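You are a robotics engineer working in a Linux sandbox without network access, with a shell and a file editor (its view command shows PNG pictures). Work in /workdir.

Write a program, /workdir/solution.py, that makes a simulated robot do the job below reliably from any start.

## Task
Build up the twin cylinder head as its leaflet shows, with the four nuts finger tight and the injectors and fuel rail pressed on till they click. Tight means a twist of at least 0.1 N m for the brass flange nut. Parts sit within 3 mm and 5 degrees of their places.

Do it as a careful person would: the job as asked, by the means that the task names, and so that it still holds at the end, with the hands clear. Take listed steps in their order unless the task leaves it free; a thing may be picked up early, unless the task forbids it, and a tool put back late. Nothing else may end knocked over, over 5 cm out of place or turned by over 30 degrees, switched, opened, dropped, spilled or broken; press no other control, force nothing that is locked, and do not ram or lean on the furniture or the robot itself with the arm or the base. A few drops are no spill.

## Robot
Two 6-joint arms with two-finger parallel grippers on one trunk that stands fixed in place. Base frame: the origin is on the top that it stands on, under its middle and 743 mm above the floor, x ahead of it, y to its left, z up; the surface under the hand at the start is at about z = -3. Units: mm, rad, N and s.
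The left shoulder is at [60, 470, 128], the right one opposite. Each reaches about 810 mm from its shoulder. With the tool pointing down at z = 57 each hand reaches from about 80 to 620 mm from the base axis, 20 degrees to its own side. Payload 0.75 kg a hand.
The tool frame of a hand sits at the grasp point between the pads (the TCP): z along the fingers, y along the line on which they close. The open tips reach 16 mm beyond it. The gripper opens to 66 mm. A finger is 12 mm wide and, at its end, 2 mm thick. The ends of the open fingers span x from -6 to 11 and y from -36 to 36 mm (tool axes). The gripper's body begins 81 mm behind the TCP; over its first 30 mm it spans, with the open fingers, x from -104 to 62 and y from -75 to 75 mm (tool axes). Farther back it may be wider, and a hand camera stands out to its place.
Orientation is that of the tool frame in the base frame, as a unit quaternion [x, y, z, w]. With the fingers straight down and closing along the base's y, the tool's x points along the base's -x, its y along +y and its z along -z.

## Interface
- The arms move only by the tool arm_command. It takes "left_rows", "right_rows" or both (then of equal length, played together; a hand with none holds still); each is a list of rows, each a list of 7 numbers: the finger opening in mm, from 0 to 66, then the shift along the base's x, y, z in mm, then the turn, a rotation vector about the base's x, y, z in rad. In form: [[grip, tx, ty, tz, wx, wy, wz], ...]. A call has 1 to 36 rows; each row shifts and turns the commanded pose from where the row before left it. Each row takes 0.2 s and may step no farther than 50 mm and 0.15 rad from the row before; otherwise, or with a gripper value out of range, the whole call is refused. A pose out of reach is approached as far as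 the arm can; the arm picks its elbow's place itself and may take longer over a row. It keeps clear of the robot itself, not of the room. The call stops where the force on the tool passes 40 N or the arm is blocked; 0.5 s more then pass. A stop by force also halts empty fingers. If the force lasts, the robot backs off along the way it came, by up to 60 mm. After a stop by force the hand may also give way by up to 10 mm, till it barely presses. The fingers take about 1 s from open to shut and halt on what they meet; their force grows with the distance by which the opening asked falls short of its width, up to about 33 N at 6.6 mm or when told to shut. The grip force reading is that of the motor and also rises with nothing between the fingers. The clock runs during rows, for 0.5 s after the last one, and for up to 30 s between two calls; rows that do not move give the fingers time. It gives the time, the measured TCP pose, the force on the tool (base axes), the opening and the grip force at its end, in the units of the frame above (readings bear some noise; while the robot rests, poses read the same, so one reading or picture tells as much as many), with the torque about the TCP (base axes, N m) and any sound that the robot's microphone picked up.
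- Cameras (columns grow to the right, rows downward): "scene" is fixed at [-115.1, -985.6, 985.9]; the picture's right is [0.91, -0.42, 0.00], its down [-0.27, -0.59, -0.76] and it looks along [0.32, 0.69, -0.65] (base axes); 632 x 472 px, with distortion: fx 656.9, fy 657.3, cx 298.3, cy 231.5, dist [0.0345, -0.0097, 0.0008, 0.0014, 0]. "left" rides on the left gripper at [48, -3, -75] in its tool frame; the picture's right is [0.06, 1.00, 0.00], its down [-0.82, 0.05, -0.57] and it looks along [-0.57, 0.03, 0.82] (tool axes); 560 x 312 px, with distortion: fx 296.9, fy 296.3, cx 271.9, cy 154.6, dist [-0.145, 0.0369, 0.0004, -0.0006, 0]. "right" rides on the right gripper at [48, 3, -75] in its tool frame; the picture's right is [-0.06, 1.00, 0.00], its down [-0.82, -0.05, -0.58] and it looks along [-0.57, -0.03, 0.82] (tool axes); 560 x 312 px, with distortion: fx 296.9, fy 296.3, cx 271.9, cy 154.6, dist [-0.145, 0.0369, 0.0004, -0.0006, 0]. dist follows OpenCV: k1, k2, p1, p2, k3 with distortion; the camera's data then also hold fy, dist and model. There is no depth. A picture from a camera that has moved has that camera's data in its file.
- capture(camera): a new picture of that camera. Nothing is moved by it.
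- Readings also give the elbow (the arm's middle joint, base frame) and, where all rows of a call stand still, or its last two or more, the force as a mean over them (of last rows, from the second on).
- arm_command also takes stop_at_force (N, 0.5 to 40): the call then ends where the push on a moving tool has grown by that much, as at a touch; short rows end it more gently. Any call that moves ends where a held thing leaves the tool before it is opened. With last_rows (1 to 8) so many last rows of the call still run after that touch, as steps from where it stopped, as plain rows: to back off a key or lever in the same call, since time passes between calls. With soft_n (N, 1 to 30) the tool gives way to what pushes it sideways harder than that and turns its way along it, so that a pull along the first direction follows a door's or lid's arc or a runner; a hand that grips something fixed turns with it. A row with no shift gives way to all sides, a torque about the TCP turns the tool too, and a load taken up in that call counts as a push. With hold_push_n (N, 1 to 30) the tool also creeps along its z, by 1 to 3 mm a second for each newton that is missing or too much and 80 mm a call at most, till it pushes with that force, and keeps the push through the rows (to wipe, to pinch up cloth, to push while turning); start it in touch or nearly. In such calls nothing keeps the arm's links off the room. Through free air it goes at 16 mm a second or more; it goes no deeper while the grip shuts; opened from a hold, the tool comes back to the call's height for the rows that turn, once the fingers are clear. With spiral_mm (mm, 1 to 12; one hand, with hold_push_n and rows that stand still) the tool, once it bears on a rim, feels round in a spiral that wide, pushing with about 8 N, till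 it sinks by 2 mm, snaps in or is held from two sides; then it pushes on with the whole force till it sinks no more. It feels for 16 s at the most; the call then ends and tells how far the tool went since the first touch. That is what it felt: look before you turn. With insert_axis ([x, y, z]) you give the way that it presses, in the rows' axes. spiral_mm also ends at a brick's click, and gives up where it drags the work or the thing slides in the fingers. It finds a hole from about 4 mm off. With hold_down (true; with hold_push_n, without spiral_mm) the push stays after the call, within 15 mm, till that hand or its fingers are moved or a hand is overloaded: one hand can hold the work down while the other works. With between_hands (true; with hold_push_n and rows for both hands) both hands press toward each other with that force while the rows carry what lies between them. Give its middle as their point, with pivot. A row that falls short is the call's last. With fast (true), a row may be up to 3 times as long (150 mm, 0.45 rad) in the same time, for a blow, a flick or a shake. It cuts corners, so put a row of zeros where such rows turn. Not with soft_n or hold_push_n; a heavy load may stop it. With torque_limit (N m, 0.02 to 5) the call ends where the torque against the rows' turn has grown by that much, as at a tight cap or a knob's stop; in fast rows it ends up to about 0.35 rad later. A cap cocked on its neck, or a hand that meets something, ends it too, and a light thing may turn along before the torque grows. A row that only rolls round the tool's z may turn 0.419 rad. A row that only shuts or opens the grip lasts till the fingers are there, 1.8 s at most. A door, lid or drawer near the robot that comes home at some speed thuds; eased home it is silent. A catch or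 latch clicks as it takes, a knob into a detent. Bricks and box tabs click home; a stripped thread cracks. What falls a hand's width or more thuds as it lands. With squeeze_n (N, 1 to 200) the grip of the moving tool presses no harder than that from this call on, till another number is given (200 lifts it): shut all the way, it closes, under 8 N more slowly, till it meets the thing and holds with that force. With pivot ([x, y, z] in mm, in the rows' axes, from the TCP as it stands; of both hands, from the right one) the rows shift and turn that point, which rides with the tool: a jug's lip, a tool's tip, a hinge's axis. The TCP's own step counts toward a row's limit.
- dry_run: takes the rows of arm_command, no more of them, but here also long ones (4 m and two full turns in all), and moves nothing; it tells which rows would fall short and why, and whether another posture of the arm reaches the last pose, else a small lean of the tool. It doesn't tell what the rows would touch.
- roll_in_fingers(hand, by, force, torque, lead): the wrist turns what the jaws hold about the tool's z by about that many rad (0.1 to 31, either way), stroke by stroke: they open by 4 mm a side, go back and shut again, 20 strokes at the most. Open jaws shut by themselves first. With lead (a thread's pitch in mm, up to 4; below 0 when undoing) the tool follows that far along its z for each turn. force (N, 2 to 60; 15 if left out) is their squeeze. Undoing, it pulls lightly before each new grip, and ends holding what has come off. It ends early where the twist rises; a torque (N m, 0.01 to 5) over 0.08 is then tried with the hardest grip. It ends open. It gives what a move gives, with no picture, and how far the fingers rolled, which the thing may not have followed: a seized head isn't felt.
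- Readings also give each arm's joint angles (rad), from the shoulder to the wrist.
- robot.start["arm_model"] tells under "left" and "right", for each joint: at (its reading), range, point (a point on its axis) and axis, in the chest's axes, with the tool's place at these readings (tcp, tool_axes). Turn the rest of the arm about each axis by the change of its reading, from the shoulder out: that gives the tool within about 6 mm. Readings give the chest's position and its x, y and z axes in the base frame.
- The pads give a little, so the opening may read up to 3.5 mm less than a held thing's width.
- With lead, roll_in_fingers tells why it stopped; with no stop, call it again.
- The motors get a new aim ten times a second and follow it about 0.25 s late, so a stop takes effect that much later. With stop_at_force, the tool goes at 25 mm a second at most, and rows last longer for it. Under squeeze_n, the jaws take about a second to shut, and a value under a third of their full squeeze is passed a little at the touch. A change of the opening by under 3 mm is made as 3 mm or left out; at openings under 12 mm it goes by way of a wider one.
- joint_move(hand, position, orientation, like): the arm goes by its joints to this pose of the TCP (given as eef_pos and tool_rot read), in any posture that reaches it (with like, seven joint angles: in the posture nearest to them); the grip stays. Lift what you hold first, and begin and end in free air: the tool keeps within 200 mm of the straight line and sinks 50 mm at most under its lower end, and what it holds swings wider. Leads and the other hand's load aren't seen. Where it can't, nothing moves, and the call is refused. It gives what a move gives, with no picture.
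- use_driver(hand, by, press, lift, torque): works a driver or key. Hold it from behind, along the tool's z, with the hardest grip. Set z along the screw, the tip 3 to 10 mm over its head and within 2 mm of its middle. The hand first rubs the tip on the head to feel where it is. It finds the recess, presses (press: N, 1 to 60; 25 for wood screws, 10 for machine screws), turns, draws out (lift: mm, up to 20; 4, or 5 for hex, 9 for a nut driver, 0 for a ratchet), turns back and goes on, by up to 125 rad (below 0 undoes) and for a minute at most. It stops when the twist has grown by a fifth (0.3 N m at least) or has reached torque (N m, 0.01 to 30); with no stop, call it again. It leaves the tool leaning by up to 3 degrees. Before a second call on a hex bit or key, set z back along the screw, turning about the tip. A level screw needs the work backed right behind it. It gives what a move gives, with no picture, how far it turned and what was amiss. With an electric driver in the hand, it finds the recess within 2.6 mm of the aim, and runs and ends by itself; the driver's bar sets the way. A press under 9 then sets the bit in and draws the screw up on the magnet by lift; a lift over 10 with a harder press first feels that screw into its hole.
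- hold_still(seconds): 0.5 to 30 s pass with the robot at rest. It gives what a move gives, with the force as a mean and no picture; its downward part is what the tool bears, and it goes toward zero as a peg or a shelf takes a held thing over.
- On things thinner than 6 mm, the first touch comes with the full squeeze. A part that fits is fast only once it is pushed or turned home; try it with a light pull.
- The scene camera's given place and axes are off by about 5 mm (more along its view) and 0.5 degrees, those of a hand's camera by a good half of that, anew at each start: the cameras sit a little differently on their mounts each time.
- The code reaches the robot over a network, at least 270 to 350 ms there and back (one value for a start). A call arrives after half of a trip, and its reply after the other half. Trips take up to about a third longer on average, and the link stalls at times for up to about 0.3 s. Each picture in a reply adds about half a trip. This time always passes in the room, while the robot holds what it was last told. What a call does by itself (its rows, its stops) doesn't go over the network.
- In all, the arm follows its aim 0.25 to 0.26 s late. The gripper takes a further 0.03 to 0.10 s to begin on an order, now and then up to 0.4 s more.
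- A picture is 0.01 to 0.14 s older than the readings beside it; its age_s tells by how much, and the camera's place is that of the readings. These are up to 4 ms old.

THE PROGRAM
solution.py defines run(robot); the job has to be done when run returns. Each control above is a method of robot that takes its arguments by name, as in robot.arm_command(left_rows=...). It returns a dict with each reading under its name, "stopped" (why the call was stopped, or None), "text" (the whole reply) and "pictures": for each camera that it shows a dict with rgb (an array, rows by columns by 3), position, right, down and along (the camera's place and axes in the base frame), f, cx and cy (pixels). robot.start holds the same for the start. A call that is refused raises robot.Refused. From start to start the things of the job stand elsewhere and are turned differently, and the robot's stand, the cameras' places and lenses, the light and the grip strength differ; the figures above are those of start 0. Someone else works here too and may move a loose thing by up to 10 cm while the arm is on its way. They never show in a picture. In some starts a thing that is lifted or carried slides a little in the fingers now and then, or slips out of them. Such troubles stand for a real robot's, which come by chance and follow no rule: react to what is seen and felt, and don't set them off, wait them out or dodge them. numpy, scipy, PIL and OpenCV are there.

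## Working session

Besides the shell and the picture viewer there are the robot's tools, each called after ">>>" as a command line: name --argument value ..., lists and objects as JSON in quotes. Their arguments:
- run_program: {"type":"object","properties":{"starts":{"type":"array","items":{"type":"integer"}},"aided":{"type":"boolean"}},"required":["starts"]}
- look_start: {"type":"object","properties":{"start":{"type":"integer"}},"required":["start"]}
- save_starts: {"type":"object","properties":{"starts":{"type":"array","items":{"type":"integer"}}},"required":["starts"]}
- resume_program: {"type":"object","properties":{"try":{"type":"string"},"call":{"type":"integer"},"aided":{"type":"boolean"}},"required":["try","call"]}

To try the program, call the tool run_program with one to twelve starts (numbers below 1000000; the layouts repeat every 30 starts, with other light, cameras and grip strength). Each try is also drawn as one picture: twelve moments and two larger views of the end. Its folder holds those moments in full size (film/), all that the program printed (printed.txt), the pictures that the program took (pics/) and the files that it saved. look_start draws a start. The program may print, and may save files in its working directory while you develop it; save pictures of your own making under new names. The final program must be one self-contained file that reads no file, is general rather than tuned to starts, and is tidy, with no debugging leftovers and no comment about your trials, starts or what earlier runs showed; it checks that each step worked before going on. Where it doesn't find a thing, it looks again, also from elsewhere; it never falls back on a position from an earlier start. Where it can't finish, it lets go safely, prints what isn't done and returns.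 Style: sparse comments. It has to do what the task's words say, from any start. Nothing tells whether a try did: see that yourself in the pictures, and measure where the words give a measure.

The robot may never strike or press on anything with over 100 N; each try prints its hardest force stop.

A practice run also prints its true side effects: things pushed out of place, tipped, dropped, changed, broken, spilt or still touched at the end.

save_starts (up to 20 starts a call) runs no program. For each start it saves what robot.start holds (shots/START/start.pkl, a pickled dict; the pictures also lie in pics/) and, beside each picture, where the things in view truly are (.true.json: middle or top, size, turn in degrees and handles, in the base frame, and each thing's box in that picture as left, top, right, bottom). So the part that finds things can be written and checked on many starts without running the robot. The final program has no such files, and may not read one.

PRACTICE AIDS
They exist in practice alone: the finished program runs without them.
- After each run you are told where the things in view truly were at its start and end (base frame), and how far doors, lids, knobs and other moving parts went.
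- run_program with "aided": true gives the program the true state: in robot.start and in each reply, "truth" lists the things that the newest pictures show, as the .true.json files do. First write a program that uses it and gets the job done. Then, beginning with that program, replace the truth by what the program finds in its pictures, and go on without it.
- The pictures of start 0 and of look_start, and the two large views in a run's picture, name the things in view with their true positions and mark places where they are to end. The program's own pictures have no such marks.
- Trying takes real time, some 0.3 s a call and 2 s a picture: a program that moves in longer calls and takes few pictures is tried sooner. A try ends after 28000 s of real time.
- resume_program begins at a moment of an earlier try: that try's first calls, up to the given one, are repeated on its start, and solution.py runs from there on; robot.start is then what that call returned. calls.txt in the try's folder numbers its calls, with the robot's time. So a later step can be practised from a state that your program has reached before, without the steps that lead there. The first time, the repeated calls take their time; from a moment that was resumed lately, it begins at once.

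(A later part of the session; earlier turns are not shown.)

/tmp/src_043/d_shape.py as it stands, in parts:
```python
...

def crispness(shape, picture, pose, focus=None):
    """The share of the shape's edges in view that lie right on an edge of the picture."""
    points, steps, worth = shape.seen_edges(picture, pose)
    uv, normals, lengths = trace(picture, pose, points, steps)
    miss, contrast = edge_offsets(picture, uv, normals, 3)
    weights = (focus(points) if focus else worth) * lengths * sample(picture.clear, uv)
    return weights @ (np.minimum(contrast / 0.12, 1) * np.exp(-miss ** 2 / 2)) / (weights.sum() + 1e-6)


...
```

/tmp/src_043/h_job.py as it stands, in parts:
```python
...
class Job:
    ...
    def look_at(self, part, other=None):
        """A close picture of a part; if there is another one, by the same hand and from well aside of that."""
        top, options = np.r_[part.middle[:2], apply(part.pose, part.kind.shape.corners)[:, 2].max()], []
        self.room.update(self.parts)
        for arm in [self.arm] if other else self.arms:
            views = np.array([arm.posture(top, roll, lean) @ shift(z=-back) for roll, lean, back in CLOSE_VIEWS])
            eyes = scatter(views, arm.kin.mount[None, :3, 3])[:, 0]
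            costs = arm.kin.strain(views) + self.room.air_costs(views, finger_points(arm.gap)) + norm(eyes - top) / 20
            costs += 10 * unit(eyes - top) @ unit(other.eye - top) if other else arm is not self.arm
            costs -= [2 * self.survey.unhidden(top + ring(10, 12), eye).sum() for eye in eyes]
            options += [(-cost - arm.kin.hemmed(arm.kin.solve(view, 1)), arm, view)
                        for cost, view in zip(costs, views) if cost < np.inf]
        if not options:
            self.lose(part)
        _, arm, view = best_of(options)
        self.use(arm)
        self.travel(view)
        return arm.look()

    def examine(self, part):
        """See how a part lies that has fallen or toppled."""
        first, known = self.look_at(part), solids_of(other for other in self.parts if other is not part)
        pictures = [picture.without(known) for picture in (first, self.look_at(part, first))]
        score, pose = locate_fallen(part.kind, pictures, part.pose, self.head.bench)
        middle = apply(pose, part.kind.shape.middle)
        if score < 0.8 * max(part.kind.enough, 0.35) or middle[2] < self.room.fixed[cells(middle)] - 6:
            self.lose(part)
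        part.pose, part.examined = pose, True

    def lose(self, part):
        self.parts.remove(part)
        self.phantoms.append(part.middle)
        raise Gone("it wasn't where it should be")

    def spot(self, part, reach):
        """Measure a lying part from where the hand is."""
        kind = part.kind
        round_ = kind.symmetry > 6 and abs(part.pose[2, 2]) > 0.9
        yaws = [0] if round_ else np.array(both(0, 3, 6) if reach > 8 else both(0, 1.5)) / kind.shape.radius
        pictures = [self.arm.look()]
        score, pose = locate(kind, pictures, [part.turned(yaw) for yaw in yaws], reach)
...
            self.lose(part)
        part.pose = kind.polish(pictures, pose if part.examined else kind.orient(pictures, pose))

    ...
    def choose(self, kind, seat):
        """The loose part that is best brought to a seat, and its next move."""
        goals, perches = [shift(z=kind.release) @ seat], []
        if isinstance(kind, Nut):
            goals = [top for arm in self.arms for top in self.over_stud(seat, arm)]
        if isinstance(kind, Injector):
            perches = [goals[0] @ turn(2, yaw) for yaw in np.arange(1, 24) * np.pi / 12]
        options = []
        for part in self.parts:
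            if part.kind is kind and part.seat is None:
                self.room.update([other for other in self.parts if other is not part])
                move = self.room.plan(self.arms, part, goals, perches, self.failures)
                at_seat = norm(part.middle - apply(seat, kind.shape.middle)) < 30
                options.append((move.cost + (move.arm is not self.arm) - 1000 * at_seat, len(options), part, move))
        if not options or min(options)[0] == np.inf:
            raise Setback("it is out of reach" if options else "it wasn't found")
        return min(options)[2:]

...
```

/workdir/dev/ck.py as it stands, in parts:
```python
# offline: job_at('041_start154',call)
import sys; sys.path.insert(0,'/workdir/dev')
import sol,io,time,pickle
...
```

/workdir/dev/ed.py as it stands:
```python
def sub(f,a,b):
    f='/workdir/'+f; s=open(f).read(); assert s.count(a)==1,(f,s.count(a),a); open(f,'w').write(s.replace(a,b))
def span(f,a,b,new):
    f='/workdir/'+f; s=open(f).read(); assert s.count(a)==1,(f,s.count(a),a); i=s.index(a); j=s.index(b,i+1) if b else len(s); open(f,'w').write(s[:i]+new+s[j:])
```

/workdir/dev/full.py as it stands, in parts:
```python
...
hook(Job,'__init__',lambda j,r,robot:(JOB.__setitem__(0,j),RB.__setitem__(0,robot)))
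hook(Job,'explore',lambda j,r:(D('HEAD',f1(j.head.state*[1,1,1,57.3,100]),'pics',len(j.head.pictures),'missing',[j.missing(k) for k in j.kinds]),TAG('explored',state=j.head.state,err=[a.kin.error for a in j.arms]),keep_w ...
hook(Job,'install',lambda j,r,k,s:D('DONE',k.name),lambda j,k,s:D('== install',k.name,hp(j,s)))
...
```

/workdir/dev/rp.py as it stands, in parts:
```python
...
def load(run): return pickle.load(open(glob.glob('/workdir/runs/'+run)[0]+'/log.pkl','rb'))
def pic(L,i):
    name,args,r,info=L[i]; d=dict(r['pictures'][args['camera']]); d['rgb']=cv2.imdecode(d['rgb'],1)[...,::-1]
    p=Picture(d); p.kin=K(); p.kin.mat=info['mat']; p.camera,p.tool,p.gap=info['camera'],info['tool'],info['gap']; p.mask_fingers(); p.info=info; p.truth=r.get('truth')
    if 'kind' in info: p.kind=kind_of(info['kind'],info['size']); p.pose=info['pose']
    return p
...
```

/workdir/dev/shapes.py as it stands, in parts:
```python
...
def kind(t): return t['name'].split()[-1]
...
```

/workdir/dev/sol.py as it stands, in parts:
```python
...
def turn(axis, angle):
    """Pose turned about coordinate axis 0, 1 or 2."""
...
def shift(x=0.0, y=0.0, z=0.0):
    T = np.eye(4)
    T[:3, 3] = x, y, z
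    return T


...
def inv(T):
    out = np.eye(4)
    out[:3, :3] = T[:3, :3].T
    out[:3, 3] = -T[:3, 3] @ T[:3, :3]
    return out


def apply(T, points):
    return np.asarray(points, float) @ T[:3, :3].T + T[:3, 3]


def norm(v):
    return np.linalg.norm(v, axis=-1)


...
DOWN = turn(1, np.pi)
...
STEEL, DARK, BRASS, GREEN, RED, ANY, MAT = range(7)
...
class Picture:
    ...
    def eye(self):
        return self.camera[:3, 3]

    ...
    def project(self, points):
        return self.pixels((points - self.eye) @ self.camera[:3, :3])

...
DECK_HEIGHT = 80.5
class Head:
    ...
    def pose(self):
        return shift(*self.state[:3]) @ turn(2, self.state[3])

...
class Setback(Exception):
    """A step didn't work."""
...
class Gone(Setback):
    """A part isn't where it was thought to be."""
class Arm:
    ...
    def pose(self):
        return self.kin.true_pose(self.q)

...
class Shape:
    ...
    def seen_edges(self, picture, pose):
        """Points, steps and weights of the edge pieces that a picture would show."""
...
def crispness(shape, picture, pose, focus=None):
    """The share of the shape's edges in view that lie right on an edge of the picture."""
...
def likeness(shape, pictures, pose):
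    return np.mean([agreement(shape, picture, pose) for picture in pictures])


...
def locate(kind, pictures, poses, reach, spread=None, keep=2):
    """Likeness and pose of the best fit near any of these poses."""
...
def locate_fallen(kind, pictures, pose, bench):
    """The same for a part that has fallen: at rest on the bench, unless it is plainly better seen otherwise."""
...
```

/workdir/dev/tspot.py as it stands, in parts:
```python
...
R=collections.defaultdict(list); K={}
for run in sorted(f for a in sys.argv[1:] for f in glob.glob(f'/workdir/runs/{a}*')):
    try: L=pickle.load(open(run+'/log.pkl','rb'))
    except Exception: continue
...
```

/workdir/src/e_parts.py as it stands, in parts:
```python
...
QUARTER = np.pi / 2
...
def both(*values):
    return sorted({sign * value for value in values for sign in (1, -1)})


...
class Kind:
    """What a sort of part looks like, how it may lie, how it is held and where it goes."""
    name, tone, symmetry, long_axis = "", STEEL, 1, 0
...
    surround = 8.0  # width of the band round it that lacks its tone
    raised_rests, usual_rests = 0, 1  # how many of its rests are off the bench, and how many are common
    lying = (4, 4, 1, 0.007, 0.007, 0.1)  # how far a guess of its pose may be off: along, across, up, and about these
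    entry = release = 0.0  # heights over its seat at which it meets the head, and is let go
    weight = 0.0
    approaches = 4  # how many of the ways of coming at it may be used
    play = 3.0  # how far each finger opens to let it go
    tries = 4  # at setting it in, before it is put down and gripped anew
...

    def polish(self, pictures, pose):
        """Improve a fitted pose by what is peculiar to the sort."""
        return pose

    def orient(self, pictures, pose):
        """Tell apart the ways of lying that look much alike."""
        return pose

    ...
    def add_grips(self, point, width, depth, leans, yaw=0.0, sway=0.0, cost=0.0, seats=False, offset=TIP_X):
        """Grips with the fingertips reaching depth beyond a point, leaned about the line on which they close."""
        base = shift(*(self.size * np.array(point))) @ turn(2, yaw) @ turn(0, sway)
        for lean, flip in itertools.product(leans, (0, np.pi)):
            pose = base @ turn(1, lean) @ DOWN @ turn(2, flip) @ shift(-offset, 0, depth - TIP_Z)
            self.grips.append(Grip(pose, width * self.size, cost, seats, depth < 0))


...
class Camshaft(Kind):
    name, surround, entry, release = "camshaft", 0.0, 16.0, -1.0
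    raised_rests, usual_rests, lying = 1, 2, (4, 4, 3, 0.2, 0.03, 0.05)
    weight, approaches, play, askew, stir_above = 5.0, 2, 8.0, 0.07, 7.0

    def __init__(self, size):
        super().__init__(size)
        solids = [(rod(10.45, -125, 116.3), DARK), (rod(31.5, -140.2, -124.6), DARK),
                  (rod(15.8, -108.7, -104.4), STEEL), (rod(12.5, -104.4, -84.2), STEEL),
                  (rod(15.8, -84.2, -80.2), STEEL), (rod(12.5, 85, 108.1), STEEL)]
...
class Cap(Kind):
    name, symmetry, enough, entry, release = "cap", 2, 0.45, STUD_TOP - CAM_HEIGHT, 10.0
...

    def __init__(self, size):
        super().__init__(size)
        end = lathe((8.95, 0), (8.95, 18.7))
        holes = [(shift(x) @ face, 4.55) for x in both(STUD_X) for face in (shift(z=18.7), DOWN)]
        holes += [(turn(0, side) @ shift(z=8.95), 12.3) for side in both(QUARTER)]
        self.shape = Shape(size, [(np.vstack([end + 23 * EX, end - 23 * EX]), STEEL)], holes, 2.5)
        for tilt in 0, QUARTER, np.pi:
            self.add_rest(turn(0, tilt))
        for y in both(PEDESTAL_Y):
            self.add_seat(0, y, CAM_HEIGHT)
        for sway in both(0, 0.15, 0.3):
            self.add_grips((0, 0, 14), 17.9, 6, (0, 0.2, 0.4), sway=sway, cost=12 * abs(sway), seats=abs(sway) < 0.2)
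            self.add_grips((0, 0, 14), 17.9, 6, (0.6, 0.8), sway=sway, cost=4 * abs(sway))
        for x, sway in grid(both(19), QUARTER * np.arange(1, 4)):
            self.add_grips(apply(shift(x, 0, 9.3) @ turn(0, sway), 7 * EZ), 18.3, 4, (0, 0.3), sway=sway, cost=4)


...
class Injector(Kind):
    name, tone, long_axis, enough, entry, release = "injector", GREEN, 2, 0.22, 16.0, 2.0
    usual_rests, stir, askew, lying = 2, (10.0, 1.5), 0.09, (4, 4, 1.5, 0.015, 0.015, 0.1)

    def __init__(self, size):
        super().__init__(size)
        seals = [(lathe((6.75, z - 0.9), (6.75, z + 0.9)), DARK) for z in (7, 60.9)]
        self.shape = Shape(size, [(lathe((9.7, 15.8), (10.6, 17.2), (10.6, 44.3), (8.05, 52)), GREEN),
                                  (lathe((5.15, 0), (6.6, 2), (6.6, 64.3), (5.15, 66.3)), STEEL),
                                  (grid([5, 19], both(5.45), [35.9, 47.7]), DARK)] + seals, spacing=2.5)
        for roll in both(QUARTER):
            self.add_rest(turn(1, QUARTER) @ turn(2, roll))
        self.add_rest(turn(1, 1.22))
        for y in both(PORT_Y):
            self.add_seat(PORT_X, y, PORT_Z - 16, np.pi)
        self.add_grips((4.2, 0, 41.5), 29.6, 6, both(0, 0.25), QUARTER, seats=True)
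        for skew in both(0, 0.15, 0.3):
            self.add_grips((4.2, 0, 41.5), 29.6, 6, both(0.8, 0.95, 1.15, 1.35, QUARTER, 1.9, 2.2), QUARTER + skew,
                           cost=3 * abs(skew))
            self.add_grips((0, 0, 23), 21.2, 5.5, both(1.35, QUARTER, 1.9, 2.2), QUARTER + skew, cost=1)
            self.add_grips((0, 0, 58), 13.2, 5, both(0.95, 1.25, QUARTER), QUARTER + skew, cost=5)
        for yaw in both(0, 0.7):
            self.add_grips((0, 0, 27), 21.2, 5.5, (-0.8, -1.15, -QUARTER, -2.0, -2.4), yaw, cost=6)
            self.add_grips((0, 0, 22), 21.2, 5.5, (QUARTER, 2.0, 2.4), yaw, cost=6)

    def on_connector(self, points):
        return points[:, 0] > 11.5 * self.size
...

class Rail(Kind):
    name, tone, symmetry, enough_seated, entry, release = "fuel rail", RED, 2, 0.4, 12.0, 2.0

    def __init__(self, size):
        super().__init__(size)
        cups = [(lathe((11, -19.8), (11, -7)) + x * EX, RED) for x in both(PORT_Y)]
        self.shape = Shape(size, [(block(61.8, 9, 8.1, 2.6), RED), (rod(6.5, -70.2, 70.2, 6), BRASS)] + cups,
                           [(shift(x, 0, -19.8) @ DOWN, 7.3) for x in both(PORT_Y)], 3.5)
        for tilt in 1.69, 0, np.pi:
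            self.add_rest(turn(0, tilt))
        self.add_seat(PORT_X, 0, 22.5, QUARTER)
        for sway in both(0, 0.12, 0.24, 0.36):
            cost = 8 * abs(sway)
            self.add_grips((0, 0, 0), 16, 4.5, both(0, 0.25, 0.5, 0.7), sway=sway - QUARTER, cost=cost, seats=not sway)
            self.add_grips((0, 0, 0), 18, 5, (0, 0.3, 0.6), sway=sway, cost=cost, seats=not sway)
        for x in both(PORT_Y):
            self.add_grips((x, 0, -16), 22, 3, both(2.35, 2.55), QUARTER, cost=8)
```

View /workdir/v/a.jpg

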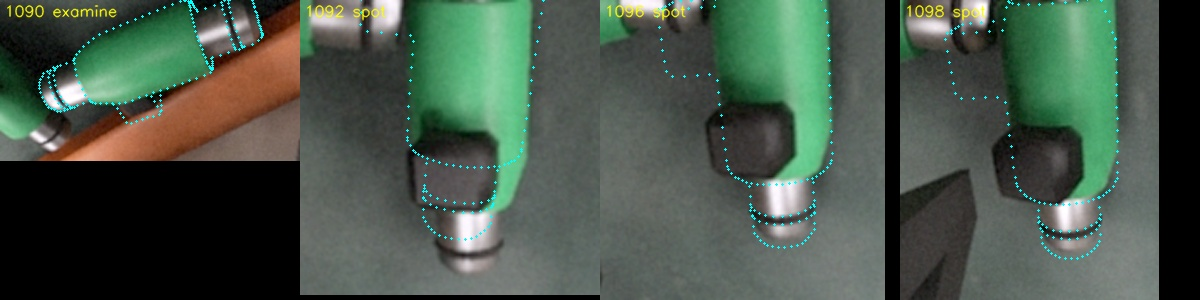

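```bash
cd /workdir; cat > /tmp/e.py <<'EOF'
import sys; sys.path.insert(0,'/workdir/dev')
from ed import *
P='src/e_parts.py'; J='src/h_job.py'
sub(P,'''    enough, enough_seated = 0.3, 0.27  # likeness from which a fit is believed''','''    enough, enough_close, enough_seated = 0.3, 0.3, 0.27  # likeness from which a fit is believed''')
sub(P,'''    name, surround, entry, release = "camshaft", 0.0, 16.0, -1.0''','''    name, surround, enough_close, entry, release = "camshaft", 0.0, 0.27, 16.0, -1.0''')
sub(P,'''    approaches, teeters = 6, both(0.63)''','''    enough_close, approaches, teeters = 0.45, 6, both(0.63)''')
sub(P,'''    name, tone, symmetry, enough_seated, entry, release = "fuel rail", RED, 2, 0.4, 12.0, 2.0
''','''    name, tone, symmetry, entry, release = "fuel rail", RED, 2, 12.0, 2.0
    enough_close, enough_seated = 0.5, 0.4
''')
sub(P,'''    usual_rests, stir, askew, lying = 2, (10.0, 1.5), 0.09, (4, 4, 1.5, 0.015, 0.015, 0.1)''','''    usual_rests, teeters, stir, askew, lying = 2, both(0.9), (10.0, 1.5), 0.09, (4, 4, 1.5, 0.015, 0.015, 0.1)''')
sub(P,'''(QUARTER, 2.0, 2.4), yaw, cost=6)
''','''(QUARTER, 2.0, 2.4), yaw, cost=6)
        self.add_grips((0, 0, 27), 21.2, 5.5, (0.8, 1.15), cost=9)
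''')
span(P,'''    def orient(self, pictures, pose):
        def merit(fit):''','''class Rail''','''    def likeliest(self, pictures, pose, turns):
        """The pose, or a clearly better fit near one of these sets of turns about its waist."""
        def merit(fit):
            connector = [crispness(self.shape, picture, fit, self.on_connector) for picture in pictures]
            return likeness(self.shape, pictures, fit) * (0.3 + np.mean(connector)) * (1.15 if fit is pose else 1)

        waist = shift(z=32 * self.size)
        fits = [locate(self, pictures, pose @ waist @ np.array(some) @ inv(waist), 5)[1] for some in turns]
        return max([pose] + fits, key=merit)

    def orient(self, pictures, pose):
        turns = [[turn(axis, np.pi)] for axis in range(3) if abs(pose[2, 2]) < 0.2]
        if abs(pose[2, 2]) > 0.8:
            turns = [[turn(2, yaw) for yaw in sector] for sector in np.arange(24).reshape(6, 4) * np.pi / 12]
        return self.likeliest(pictures, pose, turns)

    def right_way_up(self, pictures, pose):
        rolls = [turn(2, roll) for roll in np.arange(8) * np.pi / 4]
        return self.likeliest(pictures, pose, [[end @ roll] for end in (np.eye(4), DOWN) for roll in rolls])


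''')
sub(J,'''        if score < kind.enough * (0.75 if reach > 8 and not part.examined else 0.4):''','''        if score < kind.enough_close * (1 if reach > 8 and not part.examined else 0.5):''')
sub(J,'''        if score < 0.8 * max(part.kind.enough, 0.35) or middle''','''        if score < part.kind.enough_close or middle''')
sub(J,'''    def lose(self, part):''','''    def lose(self, part, why="it wasn't where it should be"):''')
sub(J,'''raise Gone("it wasn't where it should be")''','''raise Gone(why)''')
sub(J,'''        if not options or min(options)[0] == np.inf:
            raise Setback("it is out of reach" if options else "it wasn't found")
        return min(options)[2:]''','''        if not options:
            raise Setback("it wasn't found")
        cost, _, part, move = min(options)
        if cost == np.inf:
            self.lose(part, "it is out of reach")
        return part, move''')
EOF
python3 /tmp/e.py; python3 dev/build.py; cat > dev/texam.py <<'EOF'
import sys,glob; sys.path.insert(0,'/workdir/dev')
from ck import *
ims=[]
for run in sorted(f for a in sys.argv[2:] for f in glob.glob(f'/workdir/runs/{a}*')):
    L=pickle.load(open(run+'/log.pkl','rb')); st=next(c[3]['state'] for c in L if c and c[3].get('tag')=='explored')
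    for n,c in enumerate(L):
        if c and c[3].get('tag')=='examine' and c[3]['kind']==sys.argv[1]:
            m=max(i for i in range(n) if L[i][0]=='capture'); P=[pic(L,m),pic(L,n)]; k=getattr(sol,sys.argv[1])(c[3]['size'])
            s,T=locate_fallen(k,P,c[3]['seed'],st[2]-DECK_HEIGHT*st[4]); p=P[0]; im=np.ascontiguousarray(cv2.imdecode(L[m][2]['pictures'][L[m][1]['camera']]['rgb'],1))
            im=cv2.resize(im,None,fx=2,fy=2); uv=2*p.project(apply(T,k.shape.seen_edges(p,T)[0]))
            for u in uv: cv2.circle(im,tuple(u.round().astype(int).tolist()),1,(255,255,0),-1)
            im=cv2.resize(cv2.getRectSubPix(im,(int(np.ptp(uv,axis=0).max())+30,)*2,tuple(((uv.min(0)+uv.max(0))/2).tolist())),(170,170),interpolation=cv2.INTER_AREA)
            cv2.putText(im,f'{run[-3:]}@{n} {s:.2f}',(2,12),0,.4,(0,255,255)); ims.append(im)
ims+=[0*ims[0]]*(-len(ims)%7); cv2.imwrite('/workdir/v/a.jpg',np.vstack([np.hstack(ims[i:i+7]) for i in range(0,len(ims),7)]))
EOF
timeout 570 python3 dev/texam.py Injector 042 045
```

```text
(no output)
```

View /workdir/v/a.jpg

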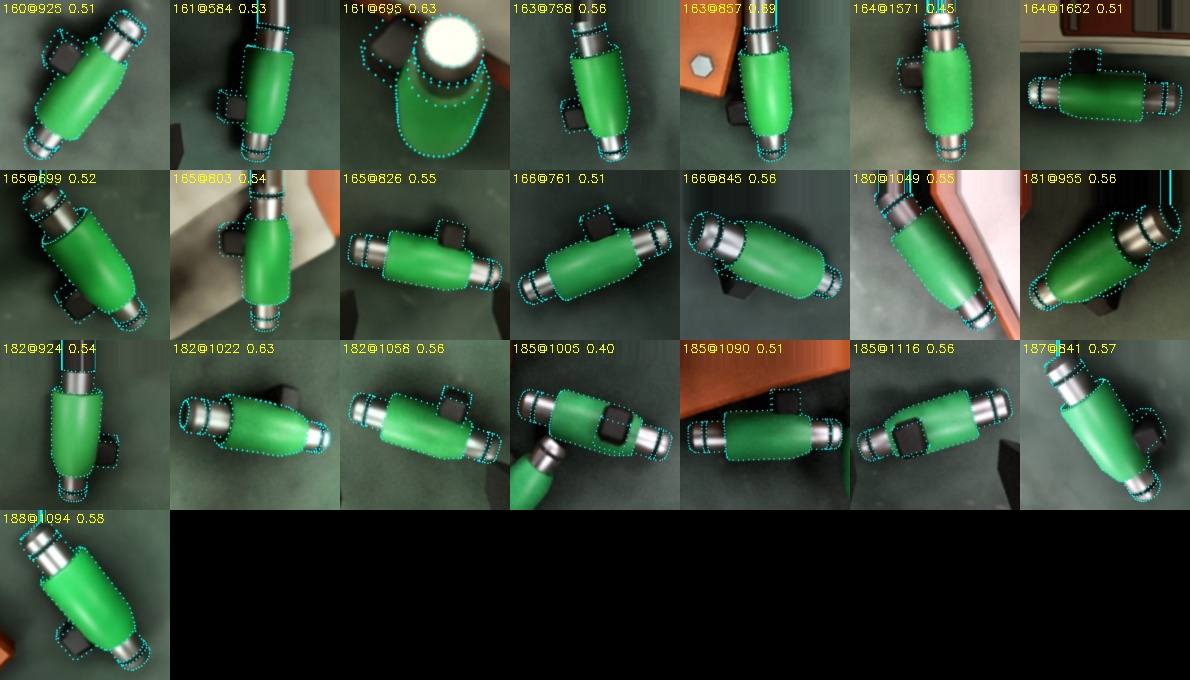

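```bash
cd /workdir; cat > /tmp/e.py <<'EOF'
import sys; sys.path.insert(0,'/workdir/dev')
from ed import *
P='src/e_parts.py'; S='src/d_shape.py'
sub(S,'''def crispness(shape, picture, pose, focus=None):
    """The share of the shape's edges in view that lie right on an edge of the picture."""''','''def crispness(shape, picture, pose, focus=None, expected=1e-6):
    """The share of the shape's edges in view, or of the mm expected, that lie right on an edge of the picture."""''')
sub(S,'''    return weights @ (np.minimum(contrast / 0.12, 1) * np.exp(-miss ** 2 / 2)) / (weights.sum() + 1e-6)''','''    total = max(weights.sum(), expected * picture.focal[0] / norm(apply(pose, shape.middle) - picture.eye))
    return weights @ (np.minimum(contrast / 0.12, 1) * np.exp(-miss ** 2 / 2)) / total''')
sub(P,'''picture, fit, self.on_connector) for''','''picture, fit, self.on_connector, 25) for''')
sub(P,'''np.arange(8) * np.pi / 4]''','''np.arange(12) * np.pi / 6]''')
EOF
python3 /tmp/e.py; python3 dev/build.py; timeout 570 python3 dev/texam.py Injector 042 045
```

```text
(no output)
```

View /workdir/v/a.jpg

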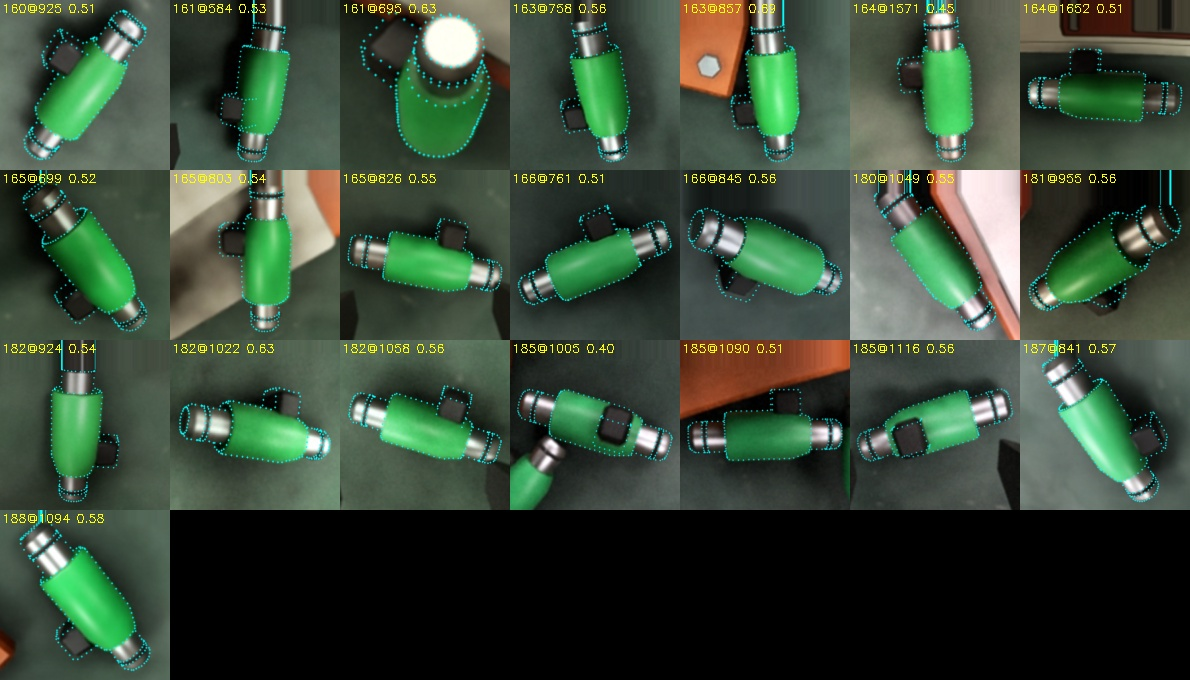

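```bash
cd /workdir && ls && wc -l src/*.py solution.py && cat dev/build.py && cat dev/full.py | head -80 && ls runs | tail -20 && df -h . | tail -1
```

```text
cache
dev
pics
runs
shots
solution.py
src
start0
v
   234 src/a_geom.py
   361 src/b_pic.py
   186 src/c_arm.py
   197 src/d_shape.py
   277 src/e_parts.py
   224 src/f_find.py
   204 src/g_room.py
   598 src/h_job.py
  2281 solution.py
  4562 total
import sys,glob
src=''.join(open(f).read() for f in sorted(glob.glob('/workdir/src/*.py')))
open('/workdir/dev/sol.py','w').write(src.rstrip()+'\n')
if len(sys.argv)>1:
    src+='\n'+open('/workdir/dev/wrap.py').read()+'\n'+'\n'.join(open(a).read() for a in sys.argv[1:])
open('/workdir/solution.py','w').write(src.rstrip()+'\n')
compile(src,'solution.py','exec')
SC=[0]
def f1(v): return '['+' '.join(f'{x:.1f}' for x in v)+']'
def pose6(T): d=between(np.eye(4),T); return f1(d[:3])+f1(np.degrees(d[3:]))
def tru(part,frame=None):
    tr=[t for t in RB[0].truth or [] if t['name'].endswith(part.kind.name)]
    if not tr: return ''
    t=min(tr,key=lambda t:norm(t['centre']-part.middle)); return f"truth-mine {f1(t['centre']-part.middle)} tilt {t['tilt']} yaw {t['yaw']}"
def hook(cls,name,after=None,before=None):
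    f=getattr(cls,name)
    def g(s,*a,**k):
        if before: before(s,*a,**k)
        try: r=f(s,*a,**k)
        except Setback as e:
            if not hasattr(e,'told'): e.told=1; D('SETBACK in',name,':',e)
            raise
        if after: after(s,r,*a,**k)
        return r
    setattr(cls,name,g)
_locate=locate
def locate(*a,**k):
    r=_locate(*a,**k); SC[0]=r[0]; return r
_look=Arm.look
def look(s):
    p=_look(s); s.last=p; TAG('',camera=p.camera,tool=p.tool,gap=p.gap,mat=s.kin.mat,size=JOB[0].head.size if JOB[0].head.state is not None else 1); return p
Arm.look=look
def shown(j,part,tag): TAG(tag,kind=type(part.kind).__name__,pose=part.pose); return f'{likeness(part.kind.shape,[j.arm.last],part.pose):.2f}'
def hp(j,T): return f1(apply(inv(j.head.pose),T[:3,3])/j.head.size)
def save(): pickle.dump(LOG,open('log.pkl','wb'))
hook(Job,'__init__',lambda j,r,robot:(JOB.__setitem__(0,j),RB.__setitem__(0,robot)))
hook(Job,'explore',lambda j,r:(D('HEAD',f1(j.head.state*[1,1,1,57.3,100]),'pics',len(j.head.pictures),'missing',[j.missing(k) for k in j.kinds]),TAG('explored',state=j.head.state,err=[a.kin.error for a in j.arms]),keep_world(j)))
hook(Job,'install',lambda j,r,k,s:D('DONE',k.name),lambda j,k,s:D('== install',k.name,hp(j,s)))
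_install=Job.install
Job.install=lambda j,k,s: any(p.done and np.array_equal(p.seat,s) for p in j.parts) or _install(j,k,s)
hook(Job,'choose',lambda j,r,k,s:D('plan',r[1].arm.hand,f'cost {r[1].cost:.0f} grip {[g is r[1].grip for g in k.grips].index(True)}','from',f1(r[0].middle),tuple(r[1].approach[:3]),'SEAT' if r[1].seats else 'stage '+f1(r[1].target[:3,3])))
hook(Job,'seek',lambda j,r,k,n:D('seek',k.name,f1(n),'missing',j.missing(k),f1(j.parts[-1].middle),f'up {j.parts[-1].pose[2,2]:.1f}'))
hook(Job,'adopt',None,lambda j,k,found:j.room and D(' found',' '.join(f'{s:.2f}@{apply(T,k.shape.middle)[0]:.0f},{apply(T,k.shape.middle)[1]:.0f}/{T[2,2]:.0f}' for s,T in found[:6])))
hook(Job,'spot',lambda j,r,p,reach:D(' spot',shown(j,p,'spot'),f1(p.middle-j._m),f'z {apply(p.pose,p.kind.shape.corners)[:,2].min()-j.head.bench:.1f}',tru(p)),lambda j,p,reach:setattr(j,'_m',p.middle))
hook(Job,'pick',None,lambda j,p,m:setattr(j,'_move',m))
def felt(tag): return lambda j,r,p,*a:D(' '+tag,shown(j,p,tag),f'gap {j.arm.gap-j._move.grip.width:.1f}',pose6(j.held@j._move.grip.pose),'at',hp(j,p.pose),tru(p))
hook(Job,'feel',felt('feel')); hook(Job,'grasp',felt('grasp'))
hook(Job,'sink',lambda j,r,p,t,rise:D(' sink',r,hp(j,j.arm.pose@j.held),RB[0].reply.get(j.arm.hand+'_force','')))
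_seated=locate_seated
def locate_seated(kind,picture,seat):
    s,T=_seated(kind,picture,seat); j=JOB[0]; m=shift(*kind.shape.middle); r=between(seat@m,T@m); p=Part(kind,T)
    D(' misfit',shown(j,p,'misfit'),f1(r[:3]@j.head.pose[:3,:3]),f1(np.degrees(r[3:]@j.head.pose[:3,:3])),tru(p)); return s,T
_fallen=locate_fallen; _tumbled=locate_tumbled; TUM=[0]
def locate_tumbled(*a): TUM[0]=_tumbled(*a); return TUM[0]
def tilt(T): return f'{np.degrees(np.arccos(T[2,2].clip(-1,1))):.0f}'
def locate_fallen(kind,pictures,pose,bench):
    s,T=_fallen(kind,pictures,pose,bench); TAG('examine',kind=type(kind).__name__,pose=T,seed=pose); p=Part(kind,T)
    D(f' examine {s:.2f}/{tilt(T)} tumbled {TUM[0][0]:.2f}/{tilt(TUM[0][1])}',hp(JOB[0],shift(*p.middle)),tru(p)); return s,T
hook(Arm,'stir',lambda a,r,*F:D('  stir',a._at,hp(JOB[0],a.pose@JOB[0].held)),lambda a,*F:setattr(a,'_at',hp(JOB[0],a.pose@JOB[0].held)))
hook(Arm,'press',lambda a,r,F:D('  press',f1(F),hp(JOB[0],a.pose),'gap',a.gap))
hook(Arm,'twist',lambda a,r,ang,*x,**k:ang>0 and D('  twist',f'q6 {a.q[5]:.2f}',hp(JOB[0],a.pose),'gap',a.gap,'STOP' if r else '',[t['centre'][2] for t in RB[0].truth or [] if 'nut' in t['name'] and norm(t['centre']-a.pose[:3,3])<25]))
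hook(Job,'sight_nut',lambda j,r,p:D(' sight',shown(j,p,'sight'),f1(p.pose[:3,3]-p.seat[:3,3]),f'yaw {np.degrees(np.arctan2(p.pose[1,0],p.pose[0,0]))%60:.0f}',tru(p)))
for n in ('lower','bring','start_nut','run_down','inspect','click_home','recover','travel','let_go','carry'): hook(Job,n)
_run=run
_build=Job.build
def build(j):
    try: _build(j)
    except Setback: raise
    except Exception:
        import traceback; D('Error',traceback.format_exc()); raise
Job.build=build
def resumed(robot):
    j=restore(robot)
    if j is None: return _run(robot)
    if 'experiment' in globals(): return experiment(j)
    j.explore=lambda: None; globals()['Job']=lambda robot: j; _run(robot)
def run(robot): guarded(resumed,robot)
042_start164
042_start165
042_start166
043_start167
043_start170
043_start171
044_start173
044_start175
044_start176
044_start177
044_start178
044_start179
044_start183
044_start184
045_start180
045_start181
045_start182
045_start185
045_start187
045_start188
/dev/vda        252G   17G   66G  20% /
```

```bash
cd /workdir && python3 dev/build.py dev/full.py && wc -l solution.py
```

```text
2415 solution.py
```

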